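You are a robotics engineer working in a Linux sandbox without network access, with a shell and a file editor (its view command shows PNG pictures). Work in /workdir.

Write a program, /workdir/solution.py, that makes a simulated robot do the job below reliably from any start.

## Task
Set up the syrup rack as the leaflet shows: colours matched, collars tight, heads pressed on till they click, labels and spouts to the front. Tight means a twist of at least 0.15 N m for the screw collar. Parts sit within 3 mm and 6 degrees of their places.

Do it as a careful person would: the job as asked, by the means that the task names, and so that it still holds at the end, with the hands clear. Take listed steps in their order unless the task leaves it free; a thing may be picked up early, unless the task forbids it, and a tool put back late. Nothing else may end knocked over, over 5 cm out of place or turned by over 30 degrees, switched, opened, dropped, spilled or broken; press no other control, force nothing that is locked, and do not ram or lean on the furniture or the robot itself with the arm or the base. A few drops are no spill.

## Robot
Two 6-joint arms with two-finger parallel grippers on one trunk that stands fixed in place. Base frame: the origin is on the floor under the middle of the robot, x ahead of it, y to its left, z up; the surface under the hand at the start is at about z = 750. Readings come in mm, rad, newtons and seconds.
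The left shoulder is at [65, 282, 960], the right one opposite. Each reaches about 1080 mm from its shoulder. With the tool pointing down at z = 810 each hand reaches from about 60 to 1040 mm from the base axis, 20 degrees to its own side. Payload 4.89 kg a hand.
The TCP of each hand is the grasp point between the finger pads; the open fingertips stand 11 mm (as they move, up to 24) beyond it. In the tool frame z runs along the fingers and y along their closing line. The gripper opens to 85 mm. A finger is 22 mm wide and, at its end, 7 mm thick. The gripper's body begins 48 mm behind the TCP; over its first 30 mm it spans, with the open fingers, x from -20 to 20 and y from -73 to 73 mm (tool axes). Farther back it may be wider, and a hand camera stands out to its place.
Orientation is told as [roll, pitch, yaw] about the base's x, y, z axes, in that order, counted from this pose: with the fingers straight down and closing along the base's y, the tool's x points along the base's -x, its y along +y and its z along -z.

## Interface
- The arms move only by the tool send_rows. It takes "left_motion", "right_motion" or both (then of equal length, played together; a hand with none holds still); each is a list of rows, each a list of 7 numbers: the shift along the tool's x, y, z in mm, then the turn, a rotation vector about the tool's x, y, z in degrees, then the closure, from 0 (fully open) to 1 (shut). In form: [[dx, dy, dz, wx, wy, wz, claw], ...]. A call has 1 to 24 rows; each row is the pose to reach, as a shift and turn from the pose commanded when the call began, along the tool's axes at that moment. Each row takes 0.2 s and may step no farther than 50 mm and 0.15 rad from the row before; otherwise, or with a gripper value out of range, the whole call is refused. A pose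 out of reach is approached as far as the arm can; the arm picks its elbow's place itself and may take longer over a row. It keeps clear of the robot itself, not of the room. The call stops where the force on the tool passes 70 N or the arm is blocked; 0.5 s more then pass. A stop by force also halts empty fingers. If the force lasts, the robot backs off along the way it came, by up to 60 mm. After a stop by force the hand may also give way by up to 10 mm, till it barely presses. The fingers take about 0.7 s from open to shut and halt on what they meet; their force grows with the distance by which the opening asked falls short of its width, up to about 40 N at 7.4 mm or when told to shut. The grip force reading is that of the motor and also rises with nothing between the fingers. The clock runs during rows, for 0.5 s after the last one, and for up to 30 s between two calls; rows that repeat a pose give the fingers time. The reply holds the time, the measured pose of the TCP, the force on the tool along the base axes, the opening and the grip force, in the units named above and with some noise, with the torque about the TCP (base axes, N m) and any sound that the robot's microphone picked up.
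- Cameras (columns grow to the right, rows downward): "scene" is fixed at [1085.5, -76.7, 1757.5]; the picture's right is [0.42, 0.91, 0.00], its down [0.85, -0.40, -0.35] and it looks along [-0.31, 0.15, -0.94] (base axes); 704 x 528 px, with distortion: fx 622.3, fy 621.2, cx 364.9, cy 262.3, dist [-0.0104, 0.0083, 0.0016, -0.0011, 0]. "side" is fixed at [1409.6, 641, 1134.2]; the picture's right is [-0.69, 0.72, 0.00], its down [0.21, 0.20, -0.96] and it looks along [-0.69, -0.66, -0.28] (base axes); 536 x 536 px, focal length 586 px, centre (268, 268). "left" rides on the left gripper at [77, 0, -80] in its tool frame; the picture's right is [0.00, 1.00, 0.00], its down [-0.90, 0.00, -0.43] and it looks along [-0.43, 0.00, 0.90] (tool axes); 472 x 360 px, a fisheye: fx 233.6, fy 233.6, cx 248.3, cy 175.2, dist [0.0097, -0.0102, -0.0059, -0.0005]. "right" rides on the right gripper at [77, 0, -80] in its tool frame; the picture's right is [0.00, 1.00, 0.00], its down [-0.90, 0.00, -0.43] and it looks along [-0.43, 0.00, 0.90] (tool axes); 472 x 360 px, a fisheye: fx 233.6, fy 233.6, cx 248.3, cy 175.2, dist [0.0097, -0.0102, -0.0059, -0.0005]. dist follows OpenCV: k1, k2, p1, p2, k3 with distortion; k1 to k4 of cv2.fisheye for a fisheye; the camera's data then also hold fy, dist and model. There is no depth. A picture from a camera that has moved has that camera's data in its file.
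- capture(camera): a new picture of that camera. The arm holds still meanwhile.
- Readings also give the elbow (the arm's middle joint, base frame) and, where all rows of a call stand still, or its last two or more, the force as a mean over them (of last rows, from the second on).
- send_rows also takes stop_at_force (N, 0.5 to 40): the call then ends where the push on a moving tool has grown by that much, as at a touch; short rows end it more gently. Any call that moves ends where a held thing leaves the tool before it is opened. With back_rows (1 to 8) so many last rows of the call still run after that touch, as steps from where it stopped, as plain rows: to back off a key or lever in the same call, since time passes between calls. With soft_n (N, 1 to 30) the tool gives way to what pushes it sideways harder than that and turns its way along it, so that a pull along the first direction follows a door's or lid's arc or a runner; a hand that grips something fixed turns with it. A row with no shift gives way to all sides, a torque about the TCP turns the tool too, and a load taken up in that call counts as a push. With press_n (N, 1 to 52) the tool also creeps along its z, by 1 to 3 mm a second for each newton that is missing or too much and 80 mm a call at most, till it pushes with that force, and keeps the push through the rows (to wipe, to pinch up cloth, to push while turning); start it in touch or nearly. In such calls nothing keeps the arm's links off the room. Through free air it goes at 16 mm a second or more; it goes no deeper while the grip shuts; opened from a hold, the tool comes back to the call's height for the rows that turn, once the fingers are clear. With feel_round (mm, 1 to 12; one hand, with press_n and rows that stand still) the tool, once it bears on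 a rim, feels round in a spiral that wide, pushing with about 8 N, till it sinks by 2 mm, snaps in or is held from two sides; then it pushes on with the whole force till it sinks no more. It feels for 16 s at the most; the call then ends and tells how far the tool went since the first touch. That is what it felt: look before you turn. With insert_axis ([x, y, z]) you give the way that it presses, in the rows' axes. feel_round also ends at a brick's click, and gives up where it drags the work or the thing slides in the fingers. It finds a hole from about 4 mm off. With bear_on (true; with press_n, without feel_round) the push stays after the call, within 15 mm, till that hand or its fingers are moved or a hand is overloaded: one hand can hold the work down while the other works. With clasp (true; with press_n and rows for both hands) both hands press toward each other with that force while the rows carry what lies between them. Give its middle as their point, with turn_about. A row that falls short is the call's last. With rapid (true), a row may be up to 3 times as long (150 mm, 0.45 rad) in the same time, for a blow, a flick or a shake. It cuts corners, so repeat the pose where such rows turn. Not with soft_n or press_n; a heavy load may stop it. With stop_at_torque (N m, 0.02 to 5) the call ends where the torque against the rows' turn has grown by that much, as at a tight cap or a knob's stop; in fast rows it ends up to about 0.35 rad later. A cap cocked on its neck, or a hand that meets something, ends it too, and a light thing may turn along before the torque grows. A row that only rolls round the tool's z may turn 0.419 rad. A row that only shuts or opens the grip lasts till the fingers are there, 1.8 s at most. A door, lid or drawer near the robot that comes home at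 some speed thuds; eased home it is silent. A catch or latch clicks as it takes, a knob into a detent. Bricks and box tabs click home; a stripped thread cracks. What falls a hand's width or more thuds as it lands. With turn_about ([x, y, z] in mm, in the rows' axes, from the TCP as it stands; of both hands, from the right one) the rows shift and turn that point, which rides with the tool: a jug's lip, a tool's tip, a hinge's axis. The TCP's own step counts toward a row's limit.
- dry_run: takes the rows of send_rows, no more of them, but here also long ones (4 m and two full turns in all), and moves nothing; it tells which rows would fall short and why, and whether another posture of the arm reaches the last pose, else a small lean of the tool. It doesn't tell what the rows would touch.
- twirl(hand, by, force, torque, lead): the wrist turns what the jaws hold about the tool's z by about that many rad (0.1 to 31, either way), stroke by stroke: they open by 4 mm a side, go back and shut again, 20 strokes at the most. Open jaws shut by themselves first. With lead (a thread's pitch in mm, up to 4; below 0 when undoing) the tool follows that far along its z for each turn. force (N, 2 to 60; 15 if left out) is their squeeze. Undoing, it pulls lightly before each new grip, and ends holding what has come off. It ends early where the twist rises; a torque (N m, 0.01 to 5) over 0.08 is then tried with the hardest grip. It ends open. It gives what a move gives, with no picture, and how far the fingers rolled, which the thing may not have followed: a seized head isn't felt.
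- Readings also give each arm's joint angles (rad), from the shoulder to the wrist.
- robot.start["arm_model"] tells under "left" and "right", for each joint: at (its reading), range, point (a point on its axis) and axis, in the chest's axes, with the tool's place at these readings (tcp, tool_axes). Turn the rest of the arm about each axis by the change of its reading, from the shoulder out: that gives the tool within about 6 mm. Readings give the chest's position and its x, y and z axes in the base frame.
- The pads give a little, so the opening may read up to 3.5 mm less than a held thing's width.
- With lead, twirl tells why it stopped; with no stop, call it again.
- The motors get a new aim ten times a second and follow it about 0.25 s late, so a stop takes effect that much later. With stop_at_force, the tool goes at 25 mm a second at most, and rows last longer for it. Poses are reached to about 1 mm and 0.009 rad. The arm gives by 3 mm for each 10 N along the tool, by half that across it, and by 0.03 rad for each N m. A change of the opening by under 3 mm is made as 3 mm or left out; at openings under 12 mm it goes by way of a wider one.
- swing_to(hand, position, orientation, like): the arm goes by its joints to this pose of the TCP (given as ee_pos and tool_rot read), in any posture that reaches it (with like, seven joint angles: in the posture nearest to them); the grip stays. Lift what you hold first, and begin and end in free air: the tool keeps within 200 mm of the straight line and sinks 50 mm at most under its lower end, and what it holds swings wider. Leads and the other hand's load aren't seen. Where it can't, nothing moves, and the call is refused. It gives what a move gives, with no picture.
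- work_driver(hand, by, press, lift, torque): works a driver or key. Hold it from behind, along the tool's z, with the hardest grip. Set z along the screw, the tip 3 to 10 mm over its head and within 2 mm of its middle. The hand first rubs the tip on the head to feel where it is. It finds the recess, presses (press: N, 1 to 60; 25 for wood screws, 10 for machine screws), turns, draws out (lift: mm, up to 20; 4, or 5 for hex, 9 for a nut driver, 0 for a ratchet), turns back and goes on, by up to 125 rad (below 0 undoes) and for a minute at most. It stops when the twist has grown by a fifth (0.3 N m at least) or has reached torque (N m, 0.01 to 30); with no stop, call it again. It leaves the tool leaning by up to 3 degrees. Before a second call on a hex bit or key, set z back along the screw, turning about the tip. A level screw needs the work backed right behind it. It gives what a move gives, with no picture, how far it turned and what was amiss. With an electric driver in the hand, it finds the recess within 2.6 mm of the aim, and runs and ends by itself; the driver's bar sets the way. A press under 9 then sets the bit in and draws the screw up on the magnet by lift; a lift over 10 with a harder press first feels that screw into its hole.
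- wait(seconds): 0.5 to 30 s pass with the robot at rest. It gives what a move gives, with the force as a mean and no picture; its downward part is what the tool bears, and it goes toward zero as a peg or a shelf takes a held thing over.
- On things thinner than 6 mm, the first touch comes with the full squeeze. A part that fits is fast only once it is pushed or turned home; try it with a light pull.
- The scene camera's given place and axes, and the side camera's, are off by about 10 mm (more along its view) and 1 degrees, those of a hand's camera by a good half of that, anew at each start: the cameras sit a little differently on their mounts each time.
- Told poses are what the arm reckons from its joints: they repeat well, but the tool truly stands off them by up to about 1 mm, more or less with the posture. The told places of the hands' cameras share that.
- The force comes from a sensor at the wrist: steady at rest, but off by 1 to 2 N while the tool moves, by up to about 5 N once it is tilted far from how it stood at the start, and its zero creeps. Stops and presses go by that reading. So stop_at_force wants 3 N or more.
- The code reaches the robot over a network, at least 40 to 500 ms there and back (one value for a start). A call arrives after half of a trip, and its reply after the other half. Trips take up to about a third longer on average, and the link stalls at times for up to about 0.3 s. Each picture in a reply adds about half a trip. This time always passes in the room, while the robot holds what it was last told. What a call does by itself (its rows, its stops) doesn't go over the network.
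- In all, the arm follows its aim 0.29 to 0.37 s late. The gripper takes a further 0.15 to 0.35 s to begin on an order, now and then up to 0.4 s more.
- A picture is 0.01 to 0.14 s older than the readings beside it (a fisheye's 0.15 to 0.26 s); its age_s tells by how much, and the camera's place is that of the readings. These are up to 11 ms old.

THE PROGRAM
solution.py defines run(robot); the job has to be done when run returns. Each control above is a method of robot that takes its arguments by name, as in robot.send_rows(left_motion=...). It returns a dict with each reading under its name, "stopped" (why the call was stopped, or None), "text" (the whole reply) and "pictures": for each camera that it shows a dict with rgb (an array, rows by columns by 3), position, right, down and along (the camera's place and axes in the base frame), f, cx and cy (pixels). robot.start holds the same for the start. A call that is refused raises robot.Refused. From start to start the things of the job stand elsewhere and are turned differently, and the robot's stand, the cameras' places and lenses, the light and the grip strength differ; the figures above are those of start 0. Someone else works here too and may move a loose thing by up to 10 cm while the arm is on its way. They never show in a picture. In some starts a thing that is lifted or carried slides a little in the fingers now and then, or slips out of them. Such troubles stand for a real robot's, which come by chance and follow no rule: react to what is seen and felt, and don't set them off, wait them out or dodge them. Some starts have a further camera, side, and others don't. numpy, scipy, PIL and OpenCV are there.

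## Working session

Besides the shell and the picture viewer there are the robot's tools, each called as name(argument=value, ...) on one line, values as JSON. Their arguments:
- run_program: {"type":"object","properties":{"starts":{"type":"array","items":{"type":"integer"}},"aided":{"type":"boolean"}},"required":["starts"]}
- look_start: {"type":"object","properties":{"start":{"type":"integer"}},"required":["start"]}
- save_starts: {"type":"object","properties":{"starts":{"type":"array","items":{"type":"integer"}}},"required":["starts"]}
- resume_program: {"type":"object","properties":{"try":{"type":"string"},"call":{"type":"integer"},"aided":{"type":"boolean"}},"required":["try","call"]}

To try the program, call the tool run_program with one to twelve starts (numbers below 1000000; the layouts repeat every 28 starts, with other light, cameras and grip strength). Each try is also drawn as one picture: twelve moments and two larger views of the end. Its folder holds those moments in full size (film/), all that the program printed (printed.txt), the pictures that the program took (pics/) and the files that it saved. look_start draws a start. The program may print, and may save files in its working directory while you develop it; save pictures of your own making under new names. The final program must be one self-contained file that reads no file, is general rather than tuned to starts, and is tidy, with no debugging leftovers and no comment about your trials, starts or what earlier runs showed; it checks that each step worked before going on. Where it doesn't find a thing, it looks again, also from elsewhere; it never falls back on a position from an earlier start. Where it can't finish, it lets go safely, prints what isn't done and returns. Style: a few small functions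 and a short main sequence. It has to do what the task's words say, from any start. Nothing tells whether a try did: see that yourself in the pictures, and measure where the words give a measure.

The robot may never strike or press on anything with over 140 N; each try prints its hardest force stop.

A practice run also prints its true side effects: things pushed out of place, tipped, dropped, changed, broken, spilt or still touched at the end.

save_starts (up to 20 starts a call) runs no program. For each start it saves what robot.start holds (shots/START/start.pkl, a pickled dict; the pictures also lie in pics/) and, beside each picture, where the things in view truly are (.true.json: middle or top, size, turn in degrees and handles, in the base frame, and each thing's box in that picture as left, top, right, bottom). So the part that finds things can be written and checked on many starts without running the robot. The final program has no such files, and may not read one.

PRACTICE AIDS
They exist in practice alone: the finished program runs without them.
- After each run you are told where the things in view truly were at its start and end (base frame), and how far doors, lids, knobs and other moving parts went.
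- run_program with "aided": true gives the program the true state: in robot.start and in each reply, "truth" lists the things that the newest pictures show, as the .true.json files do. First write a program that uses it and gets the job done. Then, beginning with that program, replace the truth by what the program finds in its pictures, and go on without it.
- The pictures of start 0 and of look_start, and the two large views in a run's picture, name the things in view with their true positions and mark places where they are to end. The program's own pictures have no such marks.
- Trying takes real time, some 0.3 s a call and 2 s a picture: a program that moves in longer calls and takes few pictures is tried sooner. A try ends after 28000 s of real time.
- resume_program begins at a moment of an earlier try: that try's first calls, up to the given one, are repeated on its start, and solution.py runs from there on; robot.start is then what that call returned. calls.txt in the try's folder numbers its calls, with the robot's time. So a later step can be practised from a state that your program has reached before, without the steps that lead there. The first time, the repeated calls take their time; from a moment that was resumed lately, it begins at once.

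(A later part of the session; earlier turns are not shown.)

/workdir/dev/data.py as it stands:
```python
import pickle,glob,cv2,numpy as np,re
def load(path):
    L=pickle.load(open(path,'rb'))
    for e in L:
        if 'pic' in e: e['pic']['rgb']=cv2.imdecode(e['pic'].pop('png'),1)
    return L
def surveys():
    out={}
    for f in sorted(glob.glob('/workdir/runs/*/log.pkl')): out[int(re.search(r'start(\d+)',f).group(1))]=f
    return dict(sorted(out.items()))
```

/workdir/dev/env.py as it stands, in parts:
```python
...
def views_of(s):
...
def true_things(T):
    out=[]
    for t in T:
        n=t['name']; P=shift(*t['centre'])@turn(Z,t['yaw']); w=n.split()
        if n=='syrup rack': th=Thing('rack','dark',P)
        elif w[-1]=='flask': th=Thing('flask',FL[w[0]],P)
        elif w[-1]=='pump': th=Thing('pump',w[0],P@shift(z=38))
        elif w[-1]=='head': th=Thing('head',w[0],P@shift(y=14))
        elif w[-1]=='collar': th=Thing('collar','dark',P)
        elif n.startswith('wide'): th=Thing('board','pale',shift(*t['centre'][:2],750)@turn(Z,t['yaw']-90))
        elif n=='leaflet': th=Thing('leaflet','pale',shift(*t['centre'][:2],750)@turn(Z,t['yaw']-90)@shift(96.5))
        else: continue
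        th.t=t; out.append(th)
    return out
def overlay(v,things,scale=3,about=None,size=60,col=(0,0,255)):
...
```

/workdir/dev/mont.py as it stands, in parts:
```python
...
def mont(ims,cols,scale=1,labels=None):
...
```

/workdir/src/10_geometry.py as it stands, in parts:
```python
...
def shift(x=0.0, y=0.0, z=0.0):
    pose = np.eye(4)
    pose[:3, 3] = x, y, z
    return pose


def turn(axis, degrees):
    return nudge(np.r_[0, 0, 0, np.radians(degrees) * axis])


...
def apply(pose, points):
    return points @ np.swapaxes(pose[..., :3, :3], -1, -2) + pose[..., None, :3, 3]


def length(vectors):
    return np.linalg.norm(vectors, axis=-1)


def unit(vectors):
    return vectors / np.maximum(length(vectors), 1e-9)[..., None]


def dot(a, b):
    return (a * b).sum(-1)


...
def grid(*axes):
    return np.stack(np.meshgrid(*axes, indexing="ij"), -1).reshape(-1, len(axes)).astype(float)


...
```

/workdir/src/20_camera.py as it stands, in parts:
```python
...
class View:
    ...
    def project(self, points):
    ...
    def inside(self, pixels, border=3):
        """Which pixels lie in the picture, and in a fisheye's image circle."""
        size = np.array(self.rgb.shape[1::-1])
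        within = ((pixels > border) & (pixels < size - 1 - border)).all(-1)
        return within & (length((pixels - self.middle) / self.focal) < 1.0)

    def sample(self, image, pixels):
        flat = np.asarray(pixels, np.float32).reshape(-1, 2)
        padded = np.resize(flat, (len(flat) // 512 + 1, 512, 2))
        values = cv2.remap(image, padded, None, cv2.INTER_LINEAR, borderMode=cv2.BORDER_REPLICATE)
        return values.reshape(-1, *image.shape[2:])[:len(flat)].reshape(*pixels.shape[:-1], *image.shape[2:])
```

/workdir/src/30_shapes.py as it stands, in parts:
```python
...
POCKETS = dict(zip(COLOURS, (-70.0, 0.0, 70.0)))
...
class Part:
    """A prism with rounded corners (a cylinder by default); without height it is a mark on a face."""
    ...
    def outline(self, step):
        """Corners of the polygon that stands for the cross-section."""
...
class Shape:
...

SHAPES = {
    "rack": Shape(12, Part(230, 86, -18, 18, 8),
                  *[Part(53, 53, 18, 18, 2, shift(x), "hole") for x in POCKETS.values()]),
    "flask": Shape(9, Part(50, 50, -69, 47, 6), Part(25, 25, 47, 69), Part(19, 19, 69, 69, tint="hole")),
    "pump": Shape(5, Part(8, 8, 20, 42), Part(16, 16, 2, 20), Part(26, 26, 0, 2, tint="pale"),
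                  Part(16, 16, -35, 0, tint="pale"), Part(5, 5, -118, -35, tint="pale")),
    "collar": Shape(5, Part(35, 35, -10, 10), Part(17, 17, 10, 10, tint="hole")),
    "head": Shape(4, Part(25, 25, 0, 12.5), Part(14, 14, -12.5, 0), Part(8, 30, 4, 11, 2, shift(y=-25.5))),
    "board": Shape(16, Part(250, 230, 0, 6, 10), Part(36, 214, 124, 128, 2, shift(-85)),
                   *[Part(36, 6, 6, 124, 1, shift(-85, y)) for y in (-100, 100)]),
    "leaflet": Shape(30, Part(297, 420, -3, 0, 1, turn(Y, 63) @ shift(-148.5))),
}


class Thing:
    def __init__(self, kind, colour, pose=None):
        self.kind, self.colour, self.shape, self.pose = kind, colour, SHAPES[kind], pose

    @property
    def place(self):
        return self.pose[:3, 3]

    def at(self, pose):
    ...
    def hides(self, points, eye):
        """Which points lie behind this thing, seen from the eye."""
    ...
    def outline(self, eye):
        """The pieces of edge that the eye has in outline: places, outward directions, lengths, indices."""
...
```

View /workdir/view/a.png

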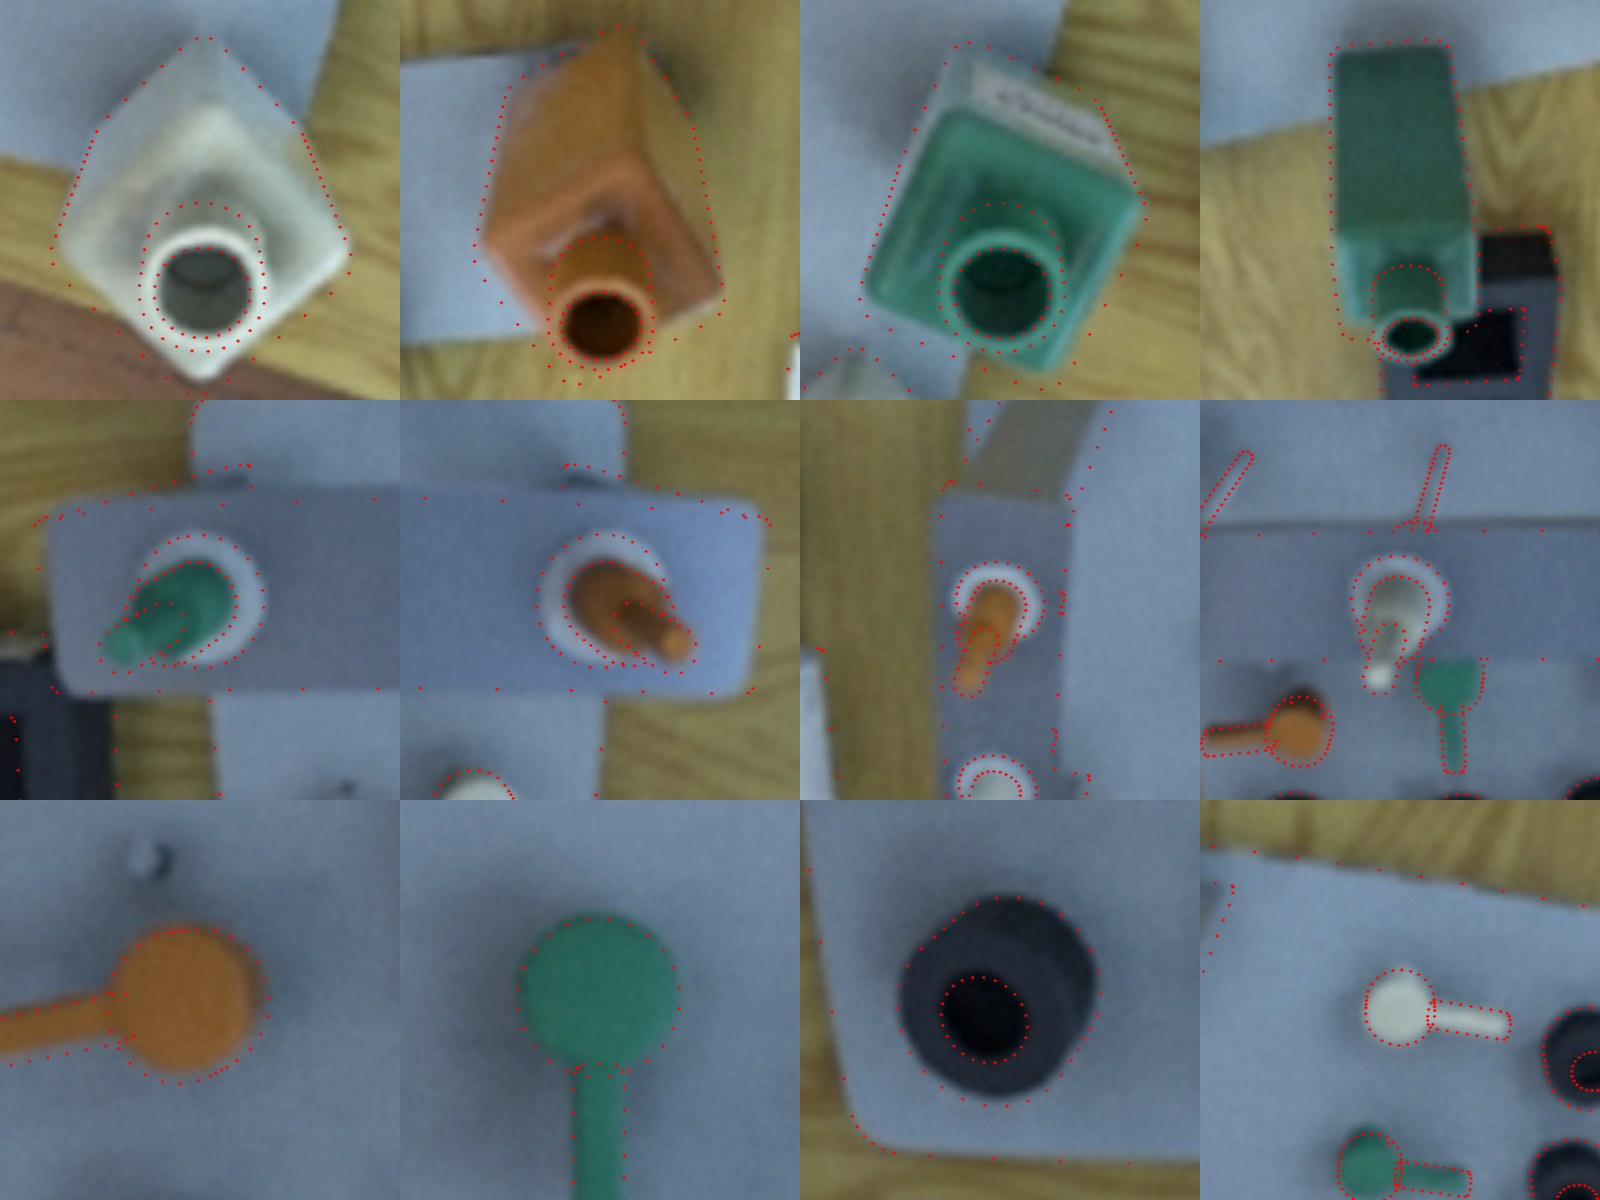

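View /workdir/view/b.png

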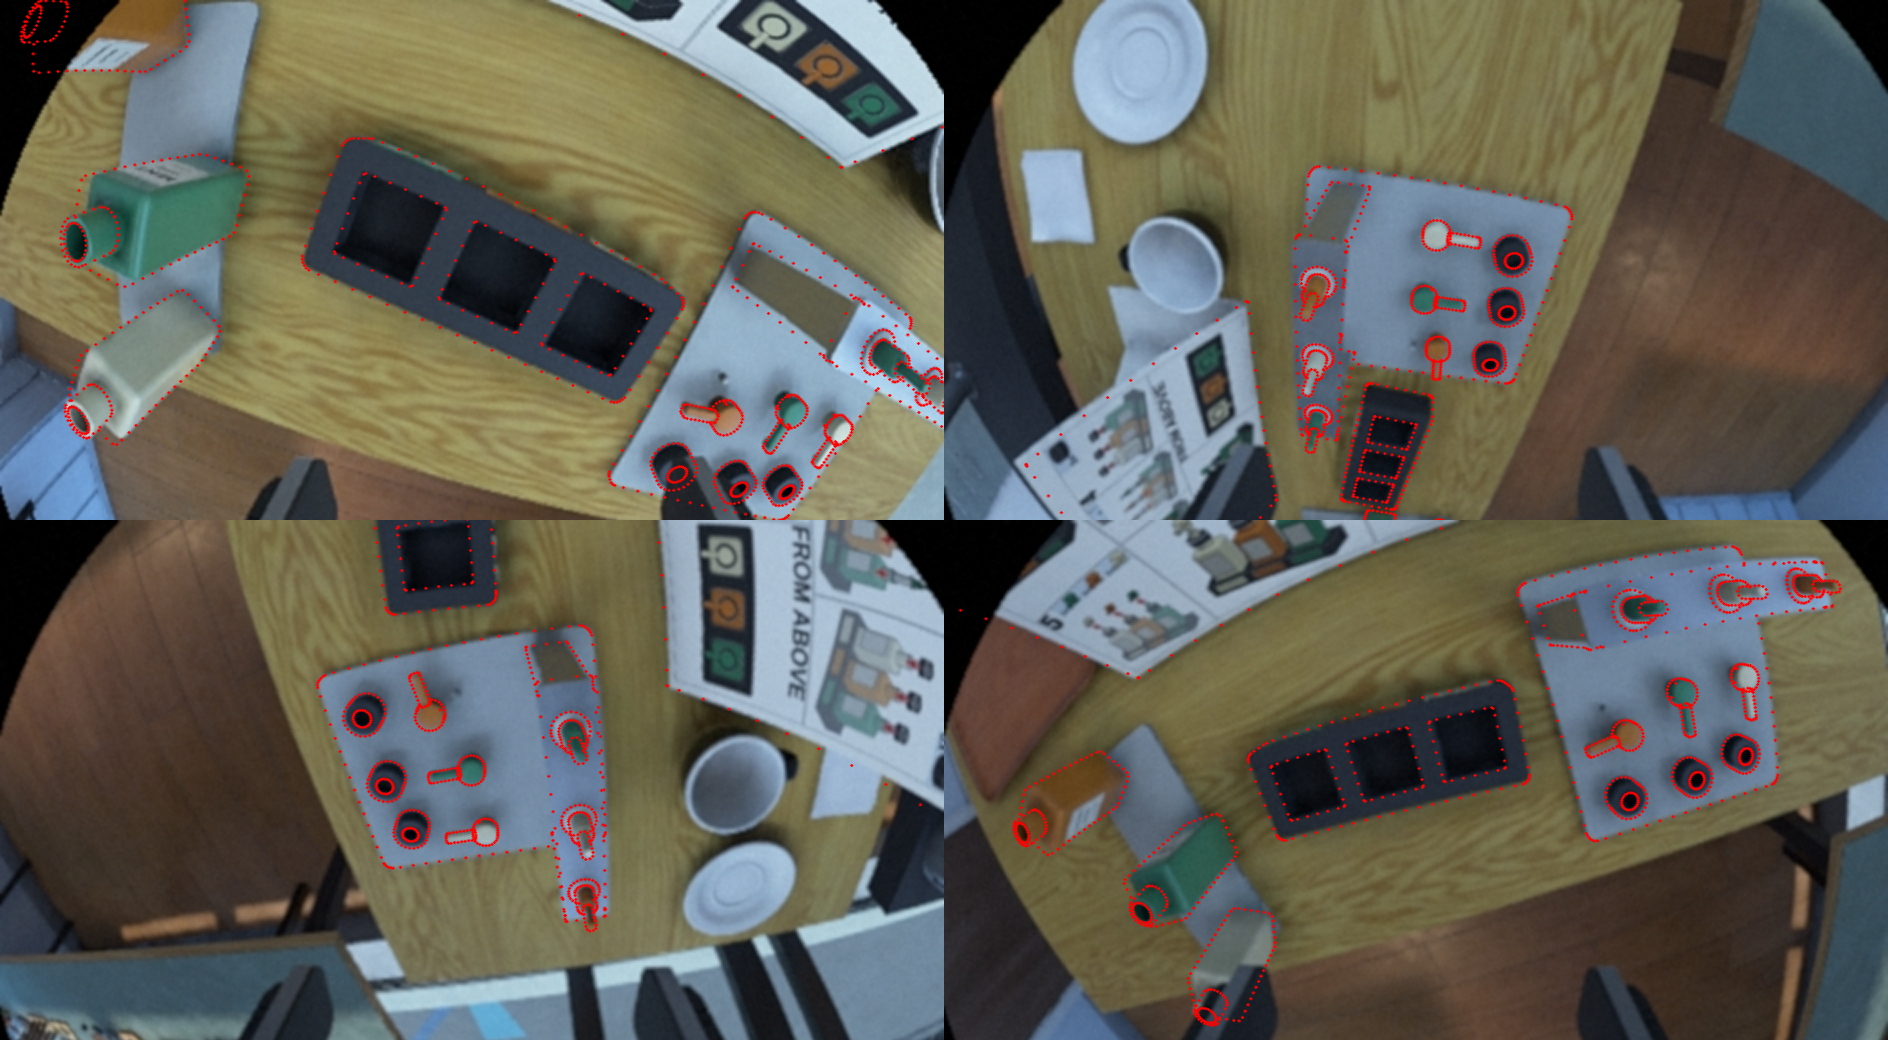

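```bash
cd /workdir && cat > dev/t9.py <<'E'
exec(open('/workdir/dev/env.py').read())
from scipy.optimize import minimize
MAKE={
'flask':(lambda w,r,sh,n,b:Shape(9,Part(w,w,-69,sh,r),Part(n,n,sh,69),Part(b,b,69,69,tint='hole')),[50,6,44,25,19]),
'rack':(lambda w,d,r,p:Shape(12,Part(w,d,-18,18,r),*[Part(p,p,18,18,2,shift(x),'hole') for x in POCKETS.values()]),[230,86,8,53]),
'pump':(lambda s,b,h,f,t:Shape(5,Part(s,s,h,42),Part(b,b,t,h),Part(f,f,0,t,tint='pale'),Part(5,5,-118,-35)),[8,16,18,26,2]),
'collar':(lambda w,h,t:Shape(5,Part(w,w,-10,t),Part(h,h,t,t,tint='hole')),[35,17,10]),
'head':(lambda w,lo,n,sw,s0,s1,e,t:Shape(4,Part(w,w,lo,t),Part(n,n,-12.5,lo),Part(sw,e-10,s0,s1,2,shift(y=-(e+10)/2))),[25,0,14,8,4,11,40.5,12.5]),
'board':(lambda w,l,lo,x,pw,py,pt,r:Shape(16,Part(250,230,0,6,r),Part(w,l,lo,128,3,shift(x)),*[Part(pw,pt,6,lo,1,shift(x,y)) for y in(-py,py)]),[40,208,124,-85,32,98,6,10]),
'leaflet':(lambda h,a,x,z,w:Shape(30,Part(h,w,-2,0,1,shift(x,0,z)@turn(Y,a)@shift(-h/2))),[297,62,0,0,420]),
}
D=[]
for s in (1,9,12,13,15,20,21,0):
    V,T=views_of(s); D.append((V,true_things(T)))
def strength(th,V,others):
    tot=n=0
    for v in V:
        if not v.fisheye and th.kind!='leaflet': continue
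        if length(th.place-v.eye)>(700 if th.kind in('leaflet','board') else 480 if th.kind in('flask','rack') else 400) and v.fisheye: continue
        p,m,l,i=th.outline(v.eye); a=v.project(p); ok=v.inside(a)&((a[:,1]<215)|(not v.fisheye))&~th.hides(p,v.eye)
        if not ok.any(): continue
        d=unit(v.project(p+m)-a)[ok]*.8; a=a[ok]; A,B=v.sample(v.smooth,a+d),v.sample(v.smooth,a-d)
        g=length(A-B)/(20+(A+B).mean(1)/2); tot+=(np.sqrt(g)*l[ok]).sum(); n+=l[ok].sum()
    return tot,n
for kind in sys.argv[1:]:
    mk,x0=MAKE[kind]; x=np.array(x0,float)
    def f(x):
        SHAPES[kind]=mk(*x); r=np.sum([strength(t.at(t.pose),V,TH) for V,TH in D for t in TH if t.kind==kind and t.t['tilt']==0],0); return r[0]/r[1]
    best=f(x); print(kind,best)
    for st in (2,1,1,.5,.25):
        for k in range(len(x)):
            for sg in(1,-1):
                while True:
                    y=x.copy(); y[k]+=sg*st
                    try: b=f(y)
                    except Exception: break
                    if b>best and abs(y[k]-x0[k])<9: best,x=b,y
                    else: break
    print(kind,best,x,flush=True)
E
export OMP_NUM_THREADS=1 OPENBLAS_NUM_THREADS=1; (python3 dev/t9.py flask rack collar leaflet > /tmp/a.txt 2>&1 & python3 dev/t9.py pump head board > /tmp/b.txt 2>&1; wait); cat /tmp/a.txt /tmp/b.txt
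```

```text
Traceback (most recent call last):
  File "/workdir/dev/t9.py", line 14, in <module>
    V,T=views_of(s); D.append((V,true_things(T)))
                                 ~~~~~~~~~~~^^^
  File "<string>", line 18, in true_things
KeyError: 'yaw'
Traceback (most recent call last):
  File "/workdir/dev/t9.py", line 14, in <module>
    V,T=views_of(s); D.append((V,true_things(T)))
                                 ~~~~~~~~~~~^^^
  File "<string>", line 18, in true_things
KeyError: 'yaw'
```

```bash
cd /workdir && sed -i "s/turn(Z,t\['yaw'\]); w=n.split()/turn(Z,t.get('yaw',0)); w=n.split()/" dev/env.py
export OMP_NUM_THREADS=1 OPENBLAS_NUM_THREADS=1; (python3 dev/t9.py flask rack collar leaflet > /tmp/a.txt 2>&1 & python3 dev/t9.py pump head board > /tmp/b.txt 2>&1; wait); cat /tmp/a.txt /tmp/b.txt
```

```text
flask 0.4733008361833177
flask 0.5259996814359452 [48.    4.25 40.25 17.25 18.  ]
rack 0.6374319647195558
rack 0.6667647139534224 [228.75  83.75   4.5   51.  ]
collar 0.7300312178560967
collar 0.7690803651905478 [33.75 16.25  9.25]
leaflet 0.6746609421671653
leaflet 0.730703123757642 [295.25  60.25   0.25   4.25 421.75]
pump 0.40050852682538796
pump 0.40874499442110546 [ 6.   14.5  19.5  25.75  1.75]
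head 0.4432423503806567
head 0.4647471049126472 [24.25  0.5  15.5   6.    6.25 12.25 38.75 12.  ]
board 0.5194374501906591
board 0.5344095704396492 [ 41.   209.75 127.75 -85.5   29.   101.     5.    13.  ]
```

```bash
cd /workdir && cat > dev/t8.py <<'E'
exec(open('/workdir/dev/env.py').read())
ims=[]
for s,k,name in ((10,9,'green'),(12,7,'cream'),(22,8,'orange'),(26,8,'orange')):
    V,T=views_of(s); th=[t for t in true_things(T) if t.kind=='flask' and t.colour==name][0]; v=V[k]
    P=grid(np.arange(-80,80,.35),np.arange(-80,80,.35),[0]).reshape(458,458,3)+th.place
    ims.append(v.sample(v.rgb,v.project(P))[...,::-1])
V,T=views_of(1); TH=true_things(T)
for k,th in ((10,[t for t in TH if t.kind=='pump' and t.colour=='green'][0]),):
    ims.append(overlay(V[k],[],5,th.place,45))
im=cv2.imread('runs/008_start18/pics/028_right.png'); ims.append(cv2.resize(im[80:180,190:290],(458,458),interpolation=cv2.INTER_CUBIC)); ims.append(cv2.resize(im[130:220,240:330],(458,458),interpolation=cv2.INTER_CUBIC))
im=cv2.imread('runs/005_start1/pics/069_left.png'); ims.append(cv2.resize(im[140:290,170:320],(458,458),interpolation=cv2.INTER_CUBIC))
cv2.imwrite('view/a.png',mont(ims,4))
E
python3 dev/t8.py
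```

```text
(no output)
```

View /workdir/view/a.png

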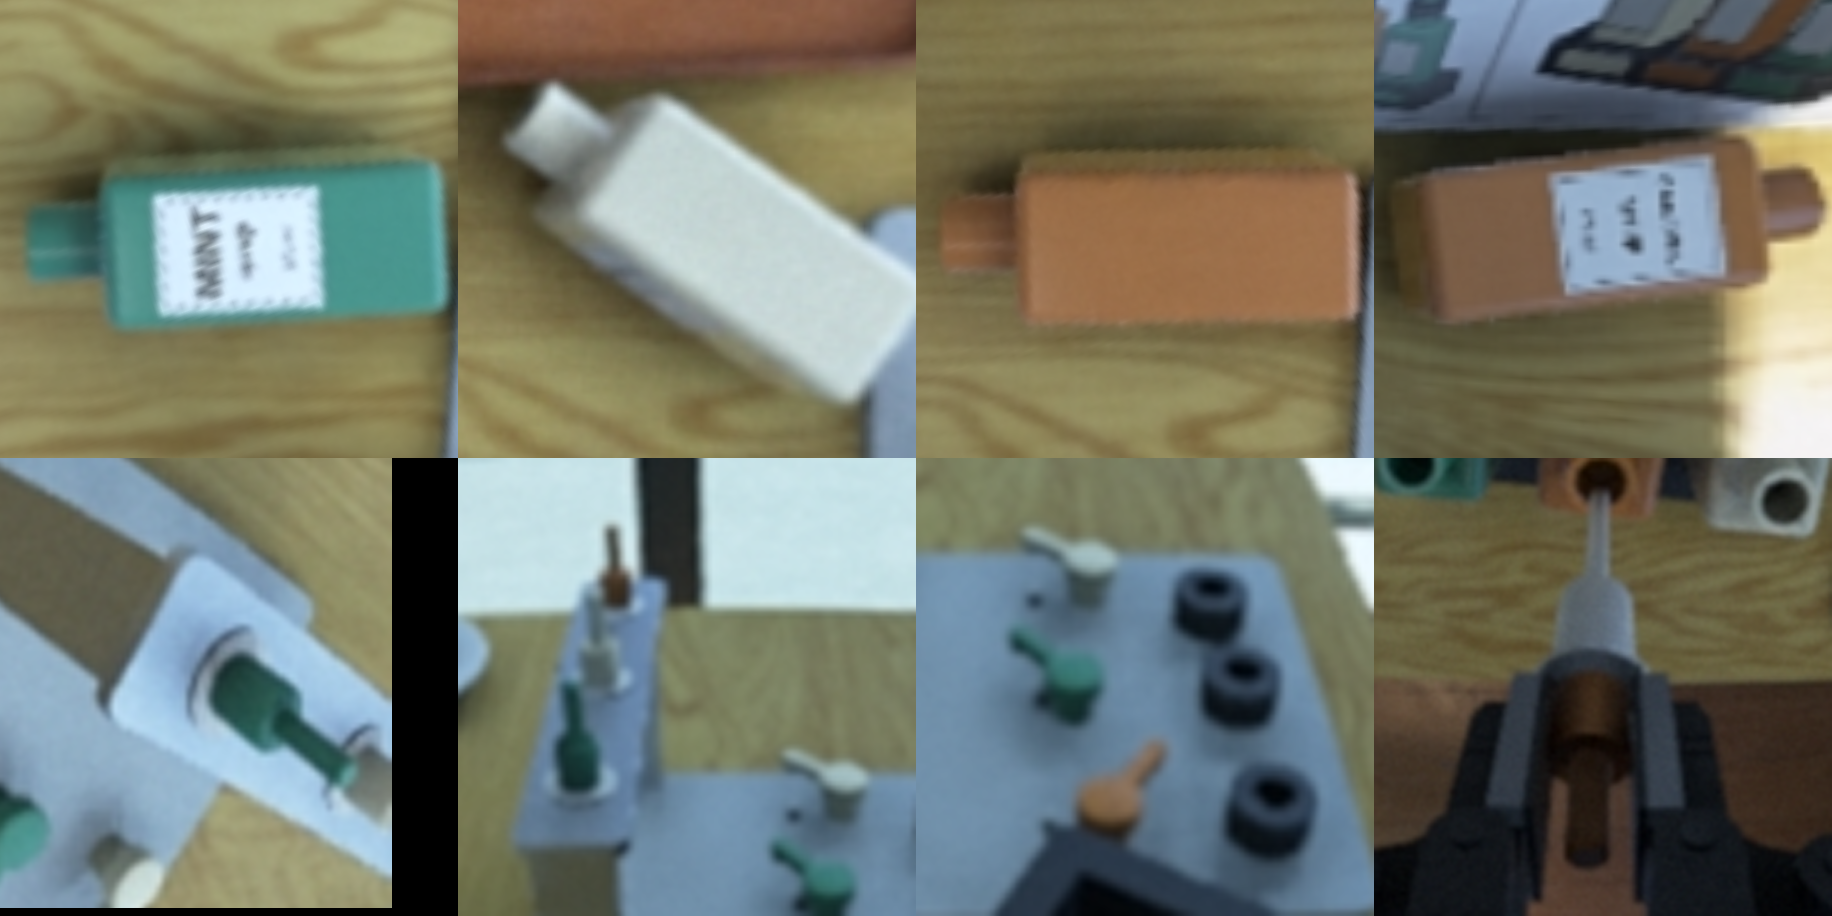

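```bash
cd /workdir && python3 - <<'E'
s=open('src/30_shapes.py').read()
a=s.index('SHAPES = {'); b=s.index('class Thing')
s=s[:a]+'''SHAPES = {
    "rack": Shape(12, Part(229, 85, -17.5, 18, 5),
                  *[Part(51.5, 51.5, 18, 18, 1, shift(x), "hole") for x in POCKETS.values()]),
    "flask": Shape(9, Part(49.5, 49.5, -68, 41.5, 6), Part(25.5, 25.5, 41.5, 69), Part(18.3, 18.3, 69, 69, tint="hole")),
    "pump": Shape(5, Part(7, 7, 19.5, 42), Part(15.5, 15.5, 2, 19.5), Part(26, 26, 0, 2, tint="pale"),
                  Part(15, 15, -35, 0, tint="pale"), Part(5, 5, -118, -35, tint="pale")),
    "collar": Shape(5, Part(34.3, 34.3, -10, 9.5), Part(16.4, 16.4, 9.5, 9.5, tint="hole")),
    "head": Shape(4, Part(24.5, 24.5, 4, 12), Part(18, 18, -12.5, 4), Part(6.5, 29, 6, 12, 1, shift(y=-25))),
    "board": Shape(16, Part(250, 230, 0, 6, 12), Part(41, 210, 125, 128, 3, shift(-85)),
                   *[Part(30, 5, 6, 125, 1, shift(-85, y)) for y in (-101, 101)]),
    "leaflet": Shape(30, Part(297, 420, -3, 0, 1, shift(z=4) @ turn(Y, 60) @ shift(-148.5))),
}


'''+s[b:]
open('src/30_shapes.py','w').write(s)
E
cat > dev/t10.py <<'E'
exec(open('/workdir/dev/env.py').read())
rng=np.random.default_rng(0); S={}
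def add(name,v,P,TH,n=None):
    px=v.project(P); ok=v.inside(px)&((px[:,1]<210)|(not v.fisheye))&~np.any([o.hides(P,v.eye) for o in TH],0)
    if n is not None: ok&=dot(unit(v.eye-P),n)>.3
    if ok.any(): S.setdefault(name,[]).append(v.sample(v.hues,px[ok]))
for s in surveys():
    V,T=views_of(s); TH=true_things(T)
    for v in V:
        for th in TH:
            if v.fisheye and length(th.place-v.eye)>600: continue
            W=lambda P,R=np.eye(4):apply(th.pose@R,P)
            if th.kind=='flask' and th.t['tilt']==0:
                for k in(1,2,3): add('flask '+th.colour,v,W(grid([-12,12],[-25],[-50,-10,25]),turn(Z,90*k)),TH,(th.pose@turn(Z,90*k))[:3,1]*-1)
                add('flask '+th.colour,v,W(grid([-17,17],[-17,17],[42])),TH,Z)
                add('label '+th.colour,v,W(grid([-12,0,12],[-25],[-16,0,20])),TH,-th.pose[:3,1])
            if th.kind=='head': add('head '+th.colour,v,W(grid([-5,5],[-5,5],[12.5])),TH)
            if th.kind=='pump' and v.fisheye: add('pump '+th.colour,v,W(grid([0],[0],[12,15,18])),[o for o in TH if o is not th])
            if th.kind=='collar': add('collar',v,W(grid([-9,9],[-9,9],[10])),TH)
            if th.kind=='rack':
                add('rack',v,W(grid([-70,0,70],[-35,35],[18])),TH)
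                for c,x in POCKETS.items(): add('plate '+c,v,W(grid([x-22,x,x+22],[-43.2],[-6,0,6])),TH,-th.pose[:3,1])
            if th.kind=='board': add('board',v,W(grid([-40,-110,112],[-36,36],[6])),TH); add('stand',v,W(grid([-85],[-36,36],[128])),TH)
            if th.kind=='leaflet': add('leaflet',v,W(grid(np.arange(-280,-10,40),np.arange(-190,200,40),[0]),shift(z=4)@turn(Y,60)),TH,th.pose[:3,:3]@[.87,0,.5])
        add('wood',v,grid(np.arange(620,860,50),[-560,-120,100,480],[750]),TH)
ims=[];lab=[]
for k in sorted(S):
    c=np.concatenate(S[k]); print('%-14s'%k,len(c),*[np.percentile(c[:,j],[3,15,50,85,97]) for j in range(3)])
    H=np.histogram2d(c[:,0],c[:,1],200,[[-1.1,.9],[-1,1]])[0]; H=(255*(H/H.max())**.4).astype(np.uint8); im=cv2.resize(cv2.applyColorMap(H,cv2.COLORMAP_INFERNO),(320,320))
    cv2.line(im,(160,0),(160,320),(90,90,90)); cv2.line(im,(0,176),(320,176),(90,90,90)); ims.append(im); lab.append(k)
cv2.imwrite('view/a.png',mont(ims,6,1,lab)); pickle.dump(S,open('cache/hues.pkl','wb'))
E
python3 dev/t10.py | tr -s ' '
```

```text
board 1231 [-0.26 -0.25 -0.23 -0.1 -0.05] [-0.58 -0.56 -0.54 -0.39 -0.33] [0.08 0.15 0.23 0.79 0.96]
collar 2669 [-0.3 -0.27 -0.23 -0.11 -0.07] [-0.66 -0.63 -0.59 -0.39 -0.35] [-0.91 -0.84 -0.54 0.11 0.58]
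flask cream 1468 [-0.2 -0.17 -0.15 -0.12 -0.09] [-0.42 -0.4 -0.38 -0.34 -0.29] [-0.22 -0.05 0.23 0.37 0.44]
flask green 1283 [-0.8 -0.74 -0.64 -0.46 -0.32] [-0.42 -0.37 -0.31 -0.22 -0.12] [-0.54 -0.36 -0.14 -0.03 0.05]
flask orange 1196 [0.07 0.17 0.24 0.28 0.31] [-0.34 -0.18 -0.01 0.24 0.41] [-0.6 -0.4 -0.23 -0.11 -0.04]
head cream 1051 [-0.17 -0.16 -0.14 -0.04 0. ] [-0.43 -0.41 -0.38 -0.32 -0.29] [0.37 0.44 0.52 0.95 1.02]
head green 1134 [-0.87 -0.83 -0.72 -0.5 -0.19] [-0.43 -0.36 -0.3 -0.19 -0.1 ] [-0.09 -0.04 0.04 0.72 0.88]
head orange 1275 [0.02 0.15 0.25 0.29 0.32] [-0.3 -0.18 0.09 0.21 0.33] [-0.21 -0.15 -0.08 0.4 0.78]
label cream 307 [-0.19 -0.18 -0.16 -0.14 -0.13] [-0.51 -0.48 -0.45 -0.43 -0.41] [-0.08 0.01 0.41 0.57 0.63]
label green 321 [-0.22 -0.19 -0.16 -0.14 -0.12] [-0.5 -0.48 -0.45 -0.43 -0.4 ] [-0.15 -0.03 0.38 0.46 0.49]
label orange 348 [-0.2 -0.17 -0.16 -0.11 -0.07] [-0.5 -0.49 -0.46 -0.43 -0.39] [-0.05 0.05 0.19 0.4 0.48]
leaflet 7812 [-0.5 -0.26 -0.18 -0.08 0.16] [-0.57 -0.52 -0.48 -0.37 -0.22] [-0.77 -0.4 0.2 0.52 0.63]
plate cream 673 [-0.15 -0.14 -0.11 -0.07 0.02] [-0.39 -0.37 -0.33 -0.27 -0.11] [-0.56 -0.4 -0.09 0.13 0.24]
plate green 630 [-0.69 -0.57 -0.41 -0.27 -0.19] [-0.44 -0.39 -0.31 -0.23 -0.15] [-0.94 -0.71 -0.36 -0.06 0.13]
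plate orange 640 [0.07 0.22 0.27 0.31 0.34] [-0.02 0.07 0.19 0.36 0.44] [-1.08 -0.86 -0.54 -0.37 -0.21]
pump cream 576 [-0.17 -0.16 -0.14 -0.1 -0.03] [-0.4 -0.39 -0.37 -0.31 -0.23] [-0.14 -0.01 0.2 0.49 0.82]
pump green 651 [-0.97 -0.89 -0.77 -0.61 -0.28] [-0.39 -0.33 -0.29 -0.25 -0.18] [-0.59 -0.46 -0.25 -0.01 0.39]
pump orange 554 [0.06 0.18 0.29 0.33 0.38] [-0.27 -0.18 0.11 0.29 0.44] [-0.75 -0.61 -0.35 0.08 0.46]
rack 2066 [-0.27 -0.25 -0.23 -0.2 -0.12] [-0.63 -0.61 -0.59 -0.56 -0.42] [-0.89 -0.81 -0.7 -0.5 0.13]
stand 406 [-0.27 -0.24 -0.21 -0.11 -0.04] [-0.62 -0.6 -0.55 -0.42 -0.36] [-0.06 0.01 0.13 0.57 0.95]
wood 3902 [-0.23 -0.04 0. 0.04 0.13] [-0.53 -0.21 -0. 0.05 0.14] [-0.63 -0.17 0.04 0.48 0.83]
```

View /workdir/view/a.png

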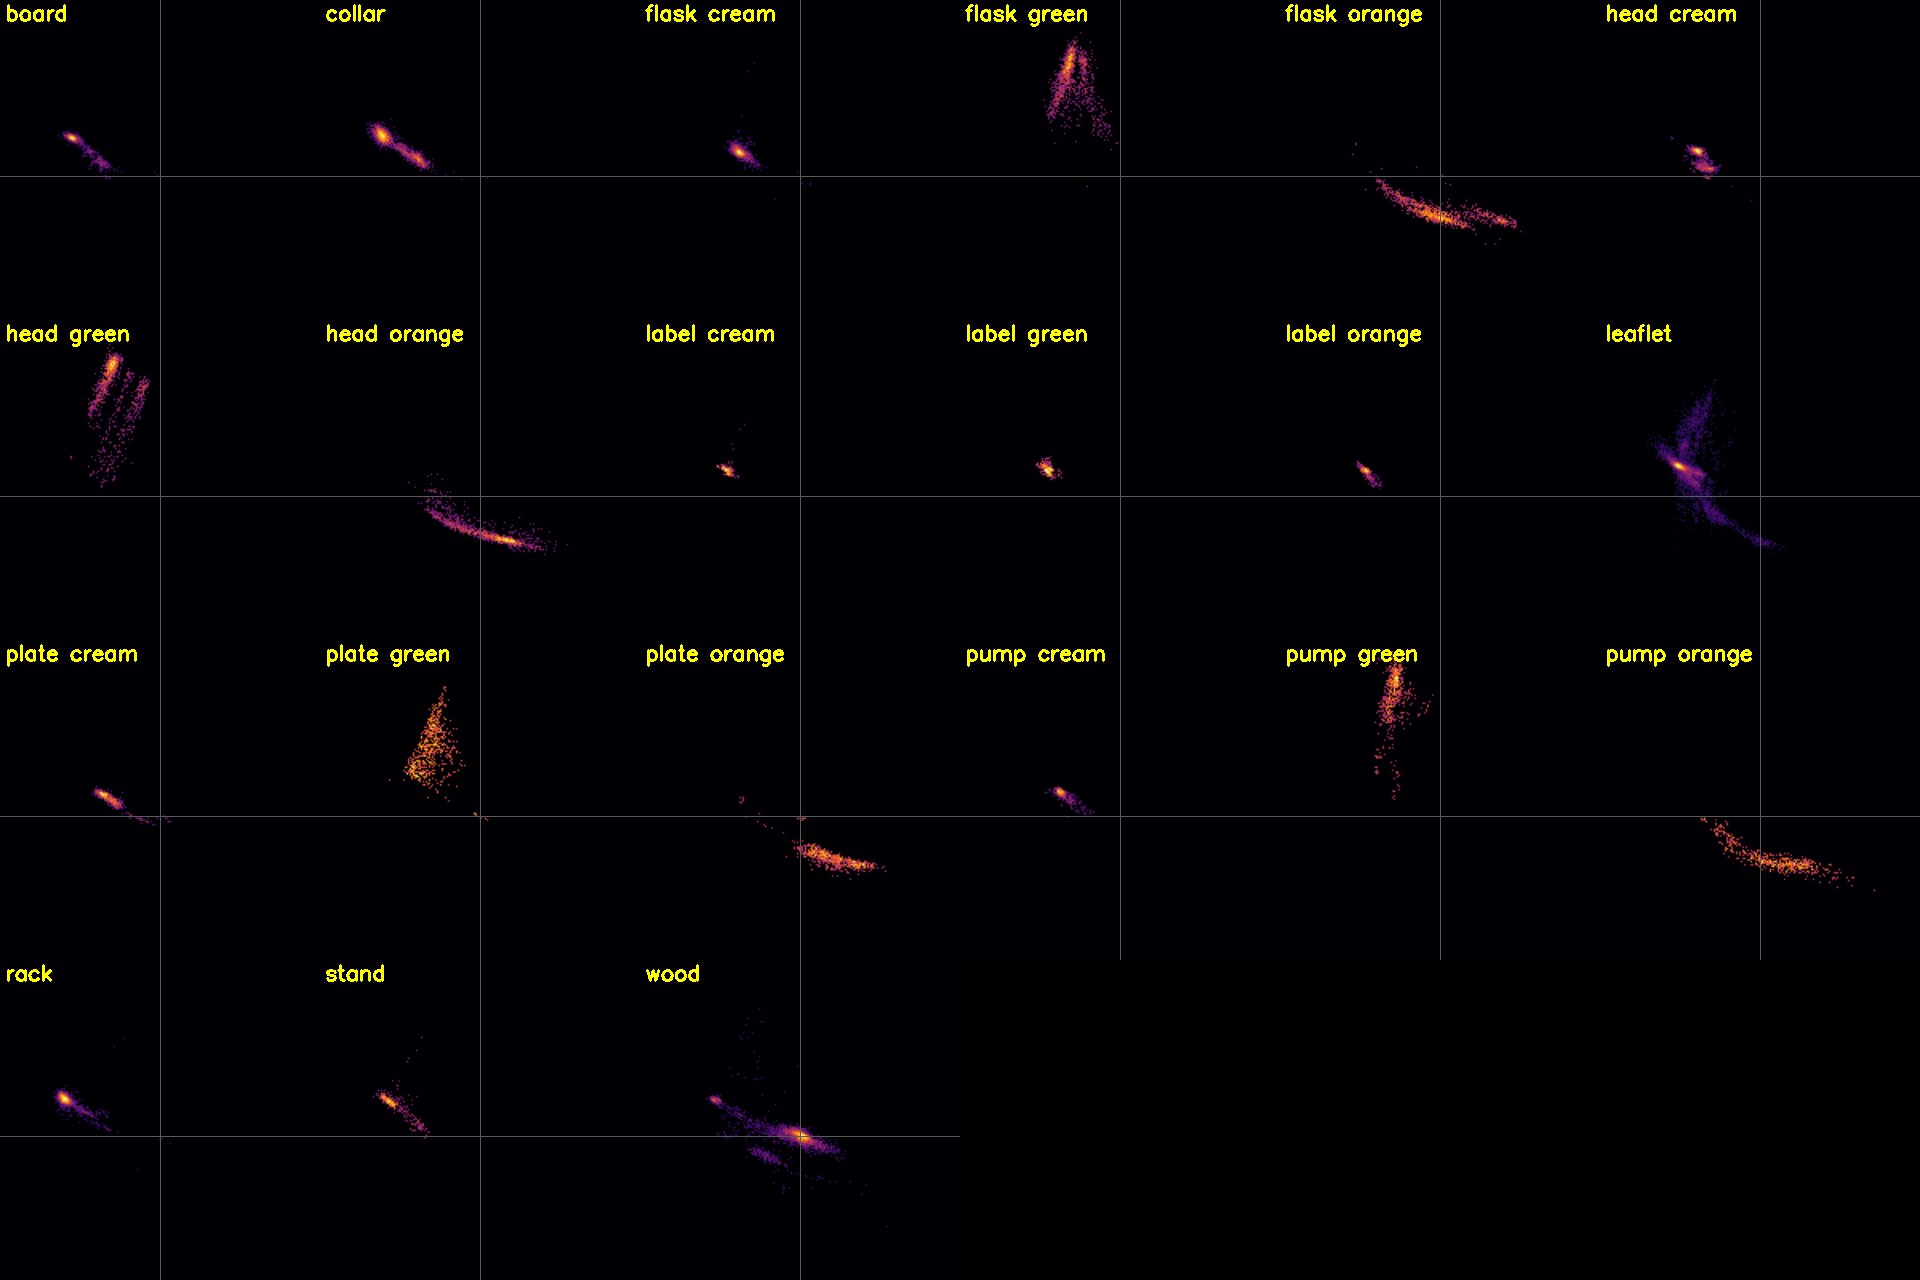

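```bash
cd /workdir && cat > dev/t8.py <<'E'
exec(open('/workdir/dev/env.py').read())
ims=[]
for s in (3,4,6,8,11,16,22,25,26):
    V,T=views_of(s); TH=true_things(T); g=lambda k,c=None:[t for t in TH if t.kind==k and c in(None,t.colour)][0]
    n=len(V)
    for k,th in [(k,g('head','cream')) for k in (0,n-8,n-7,n-6,n-5,n-2,n-1)]+[(k,g('pump','cream')) for k in (n-9,n-8,n-5,n-3)]:
        ims.append(overlay(V[k],[],3,th.place,27))
cv2.imwrite('view/a.png',mont(ims,11))
E
python3 dev/t8.py
```

```text
(no output)
```

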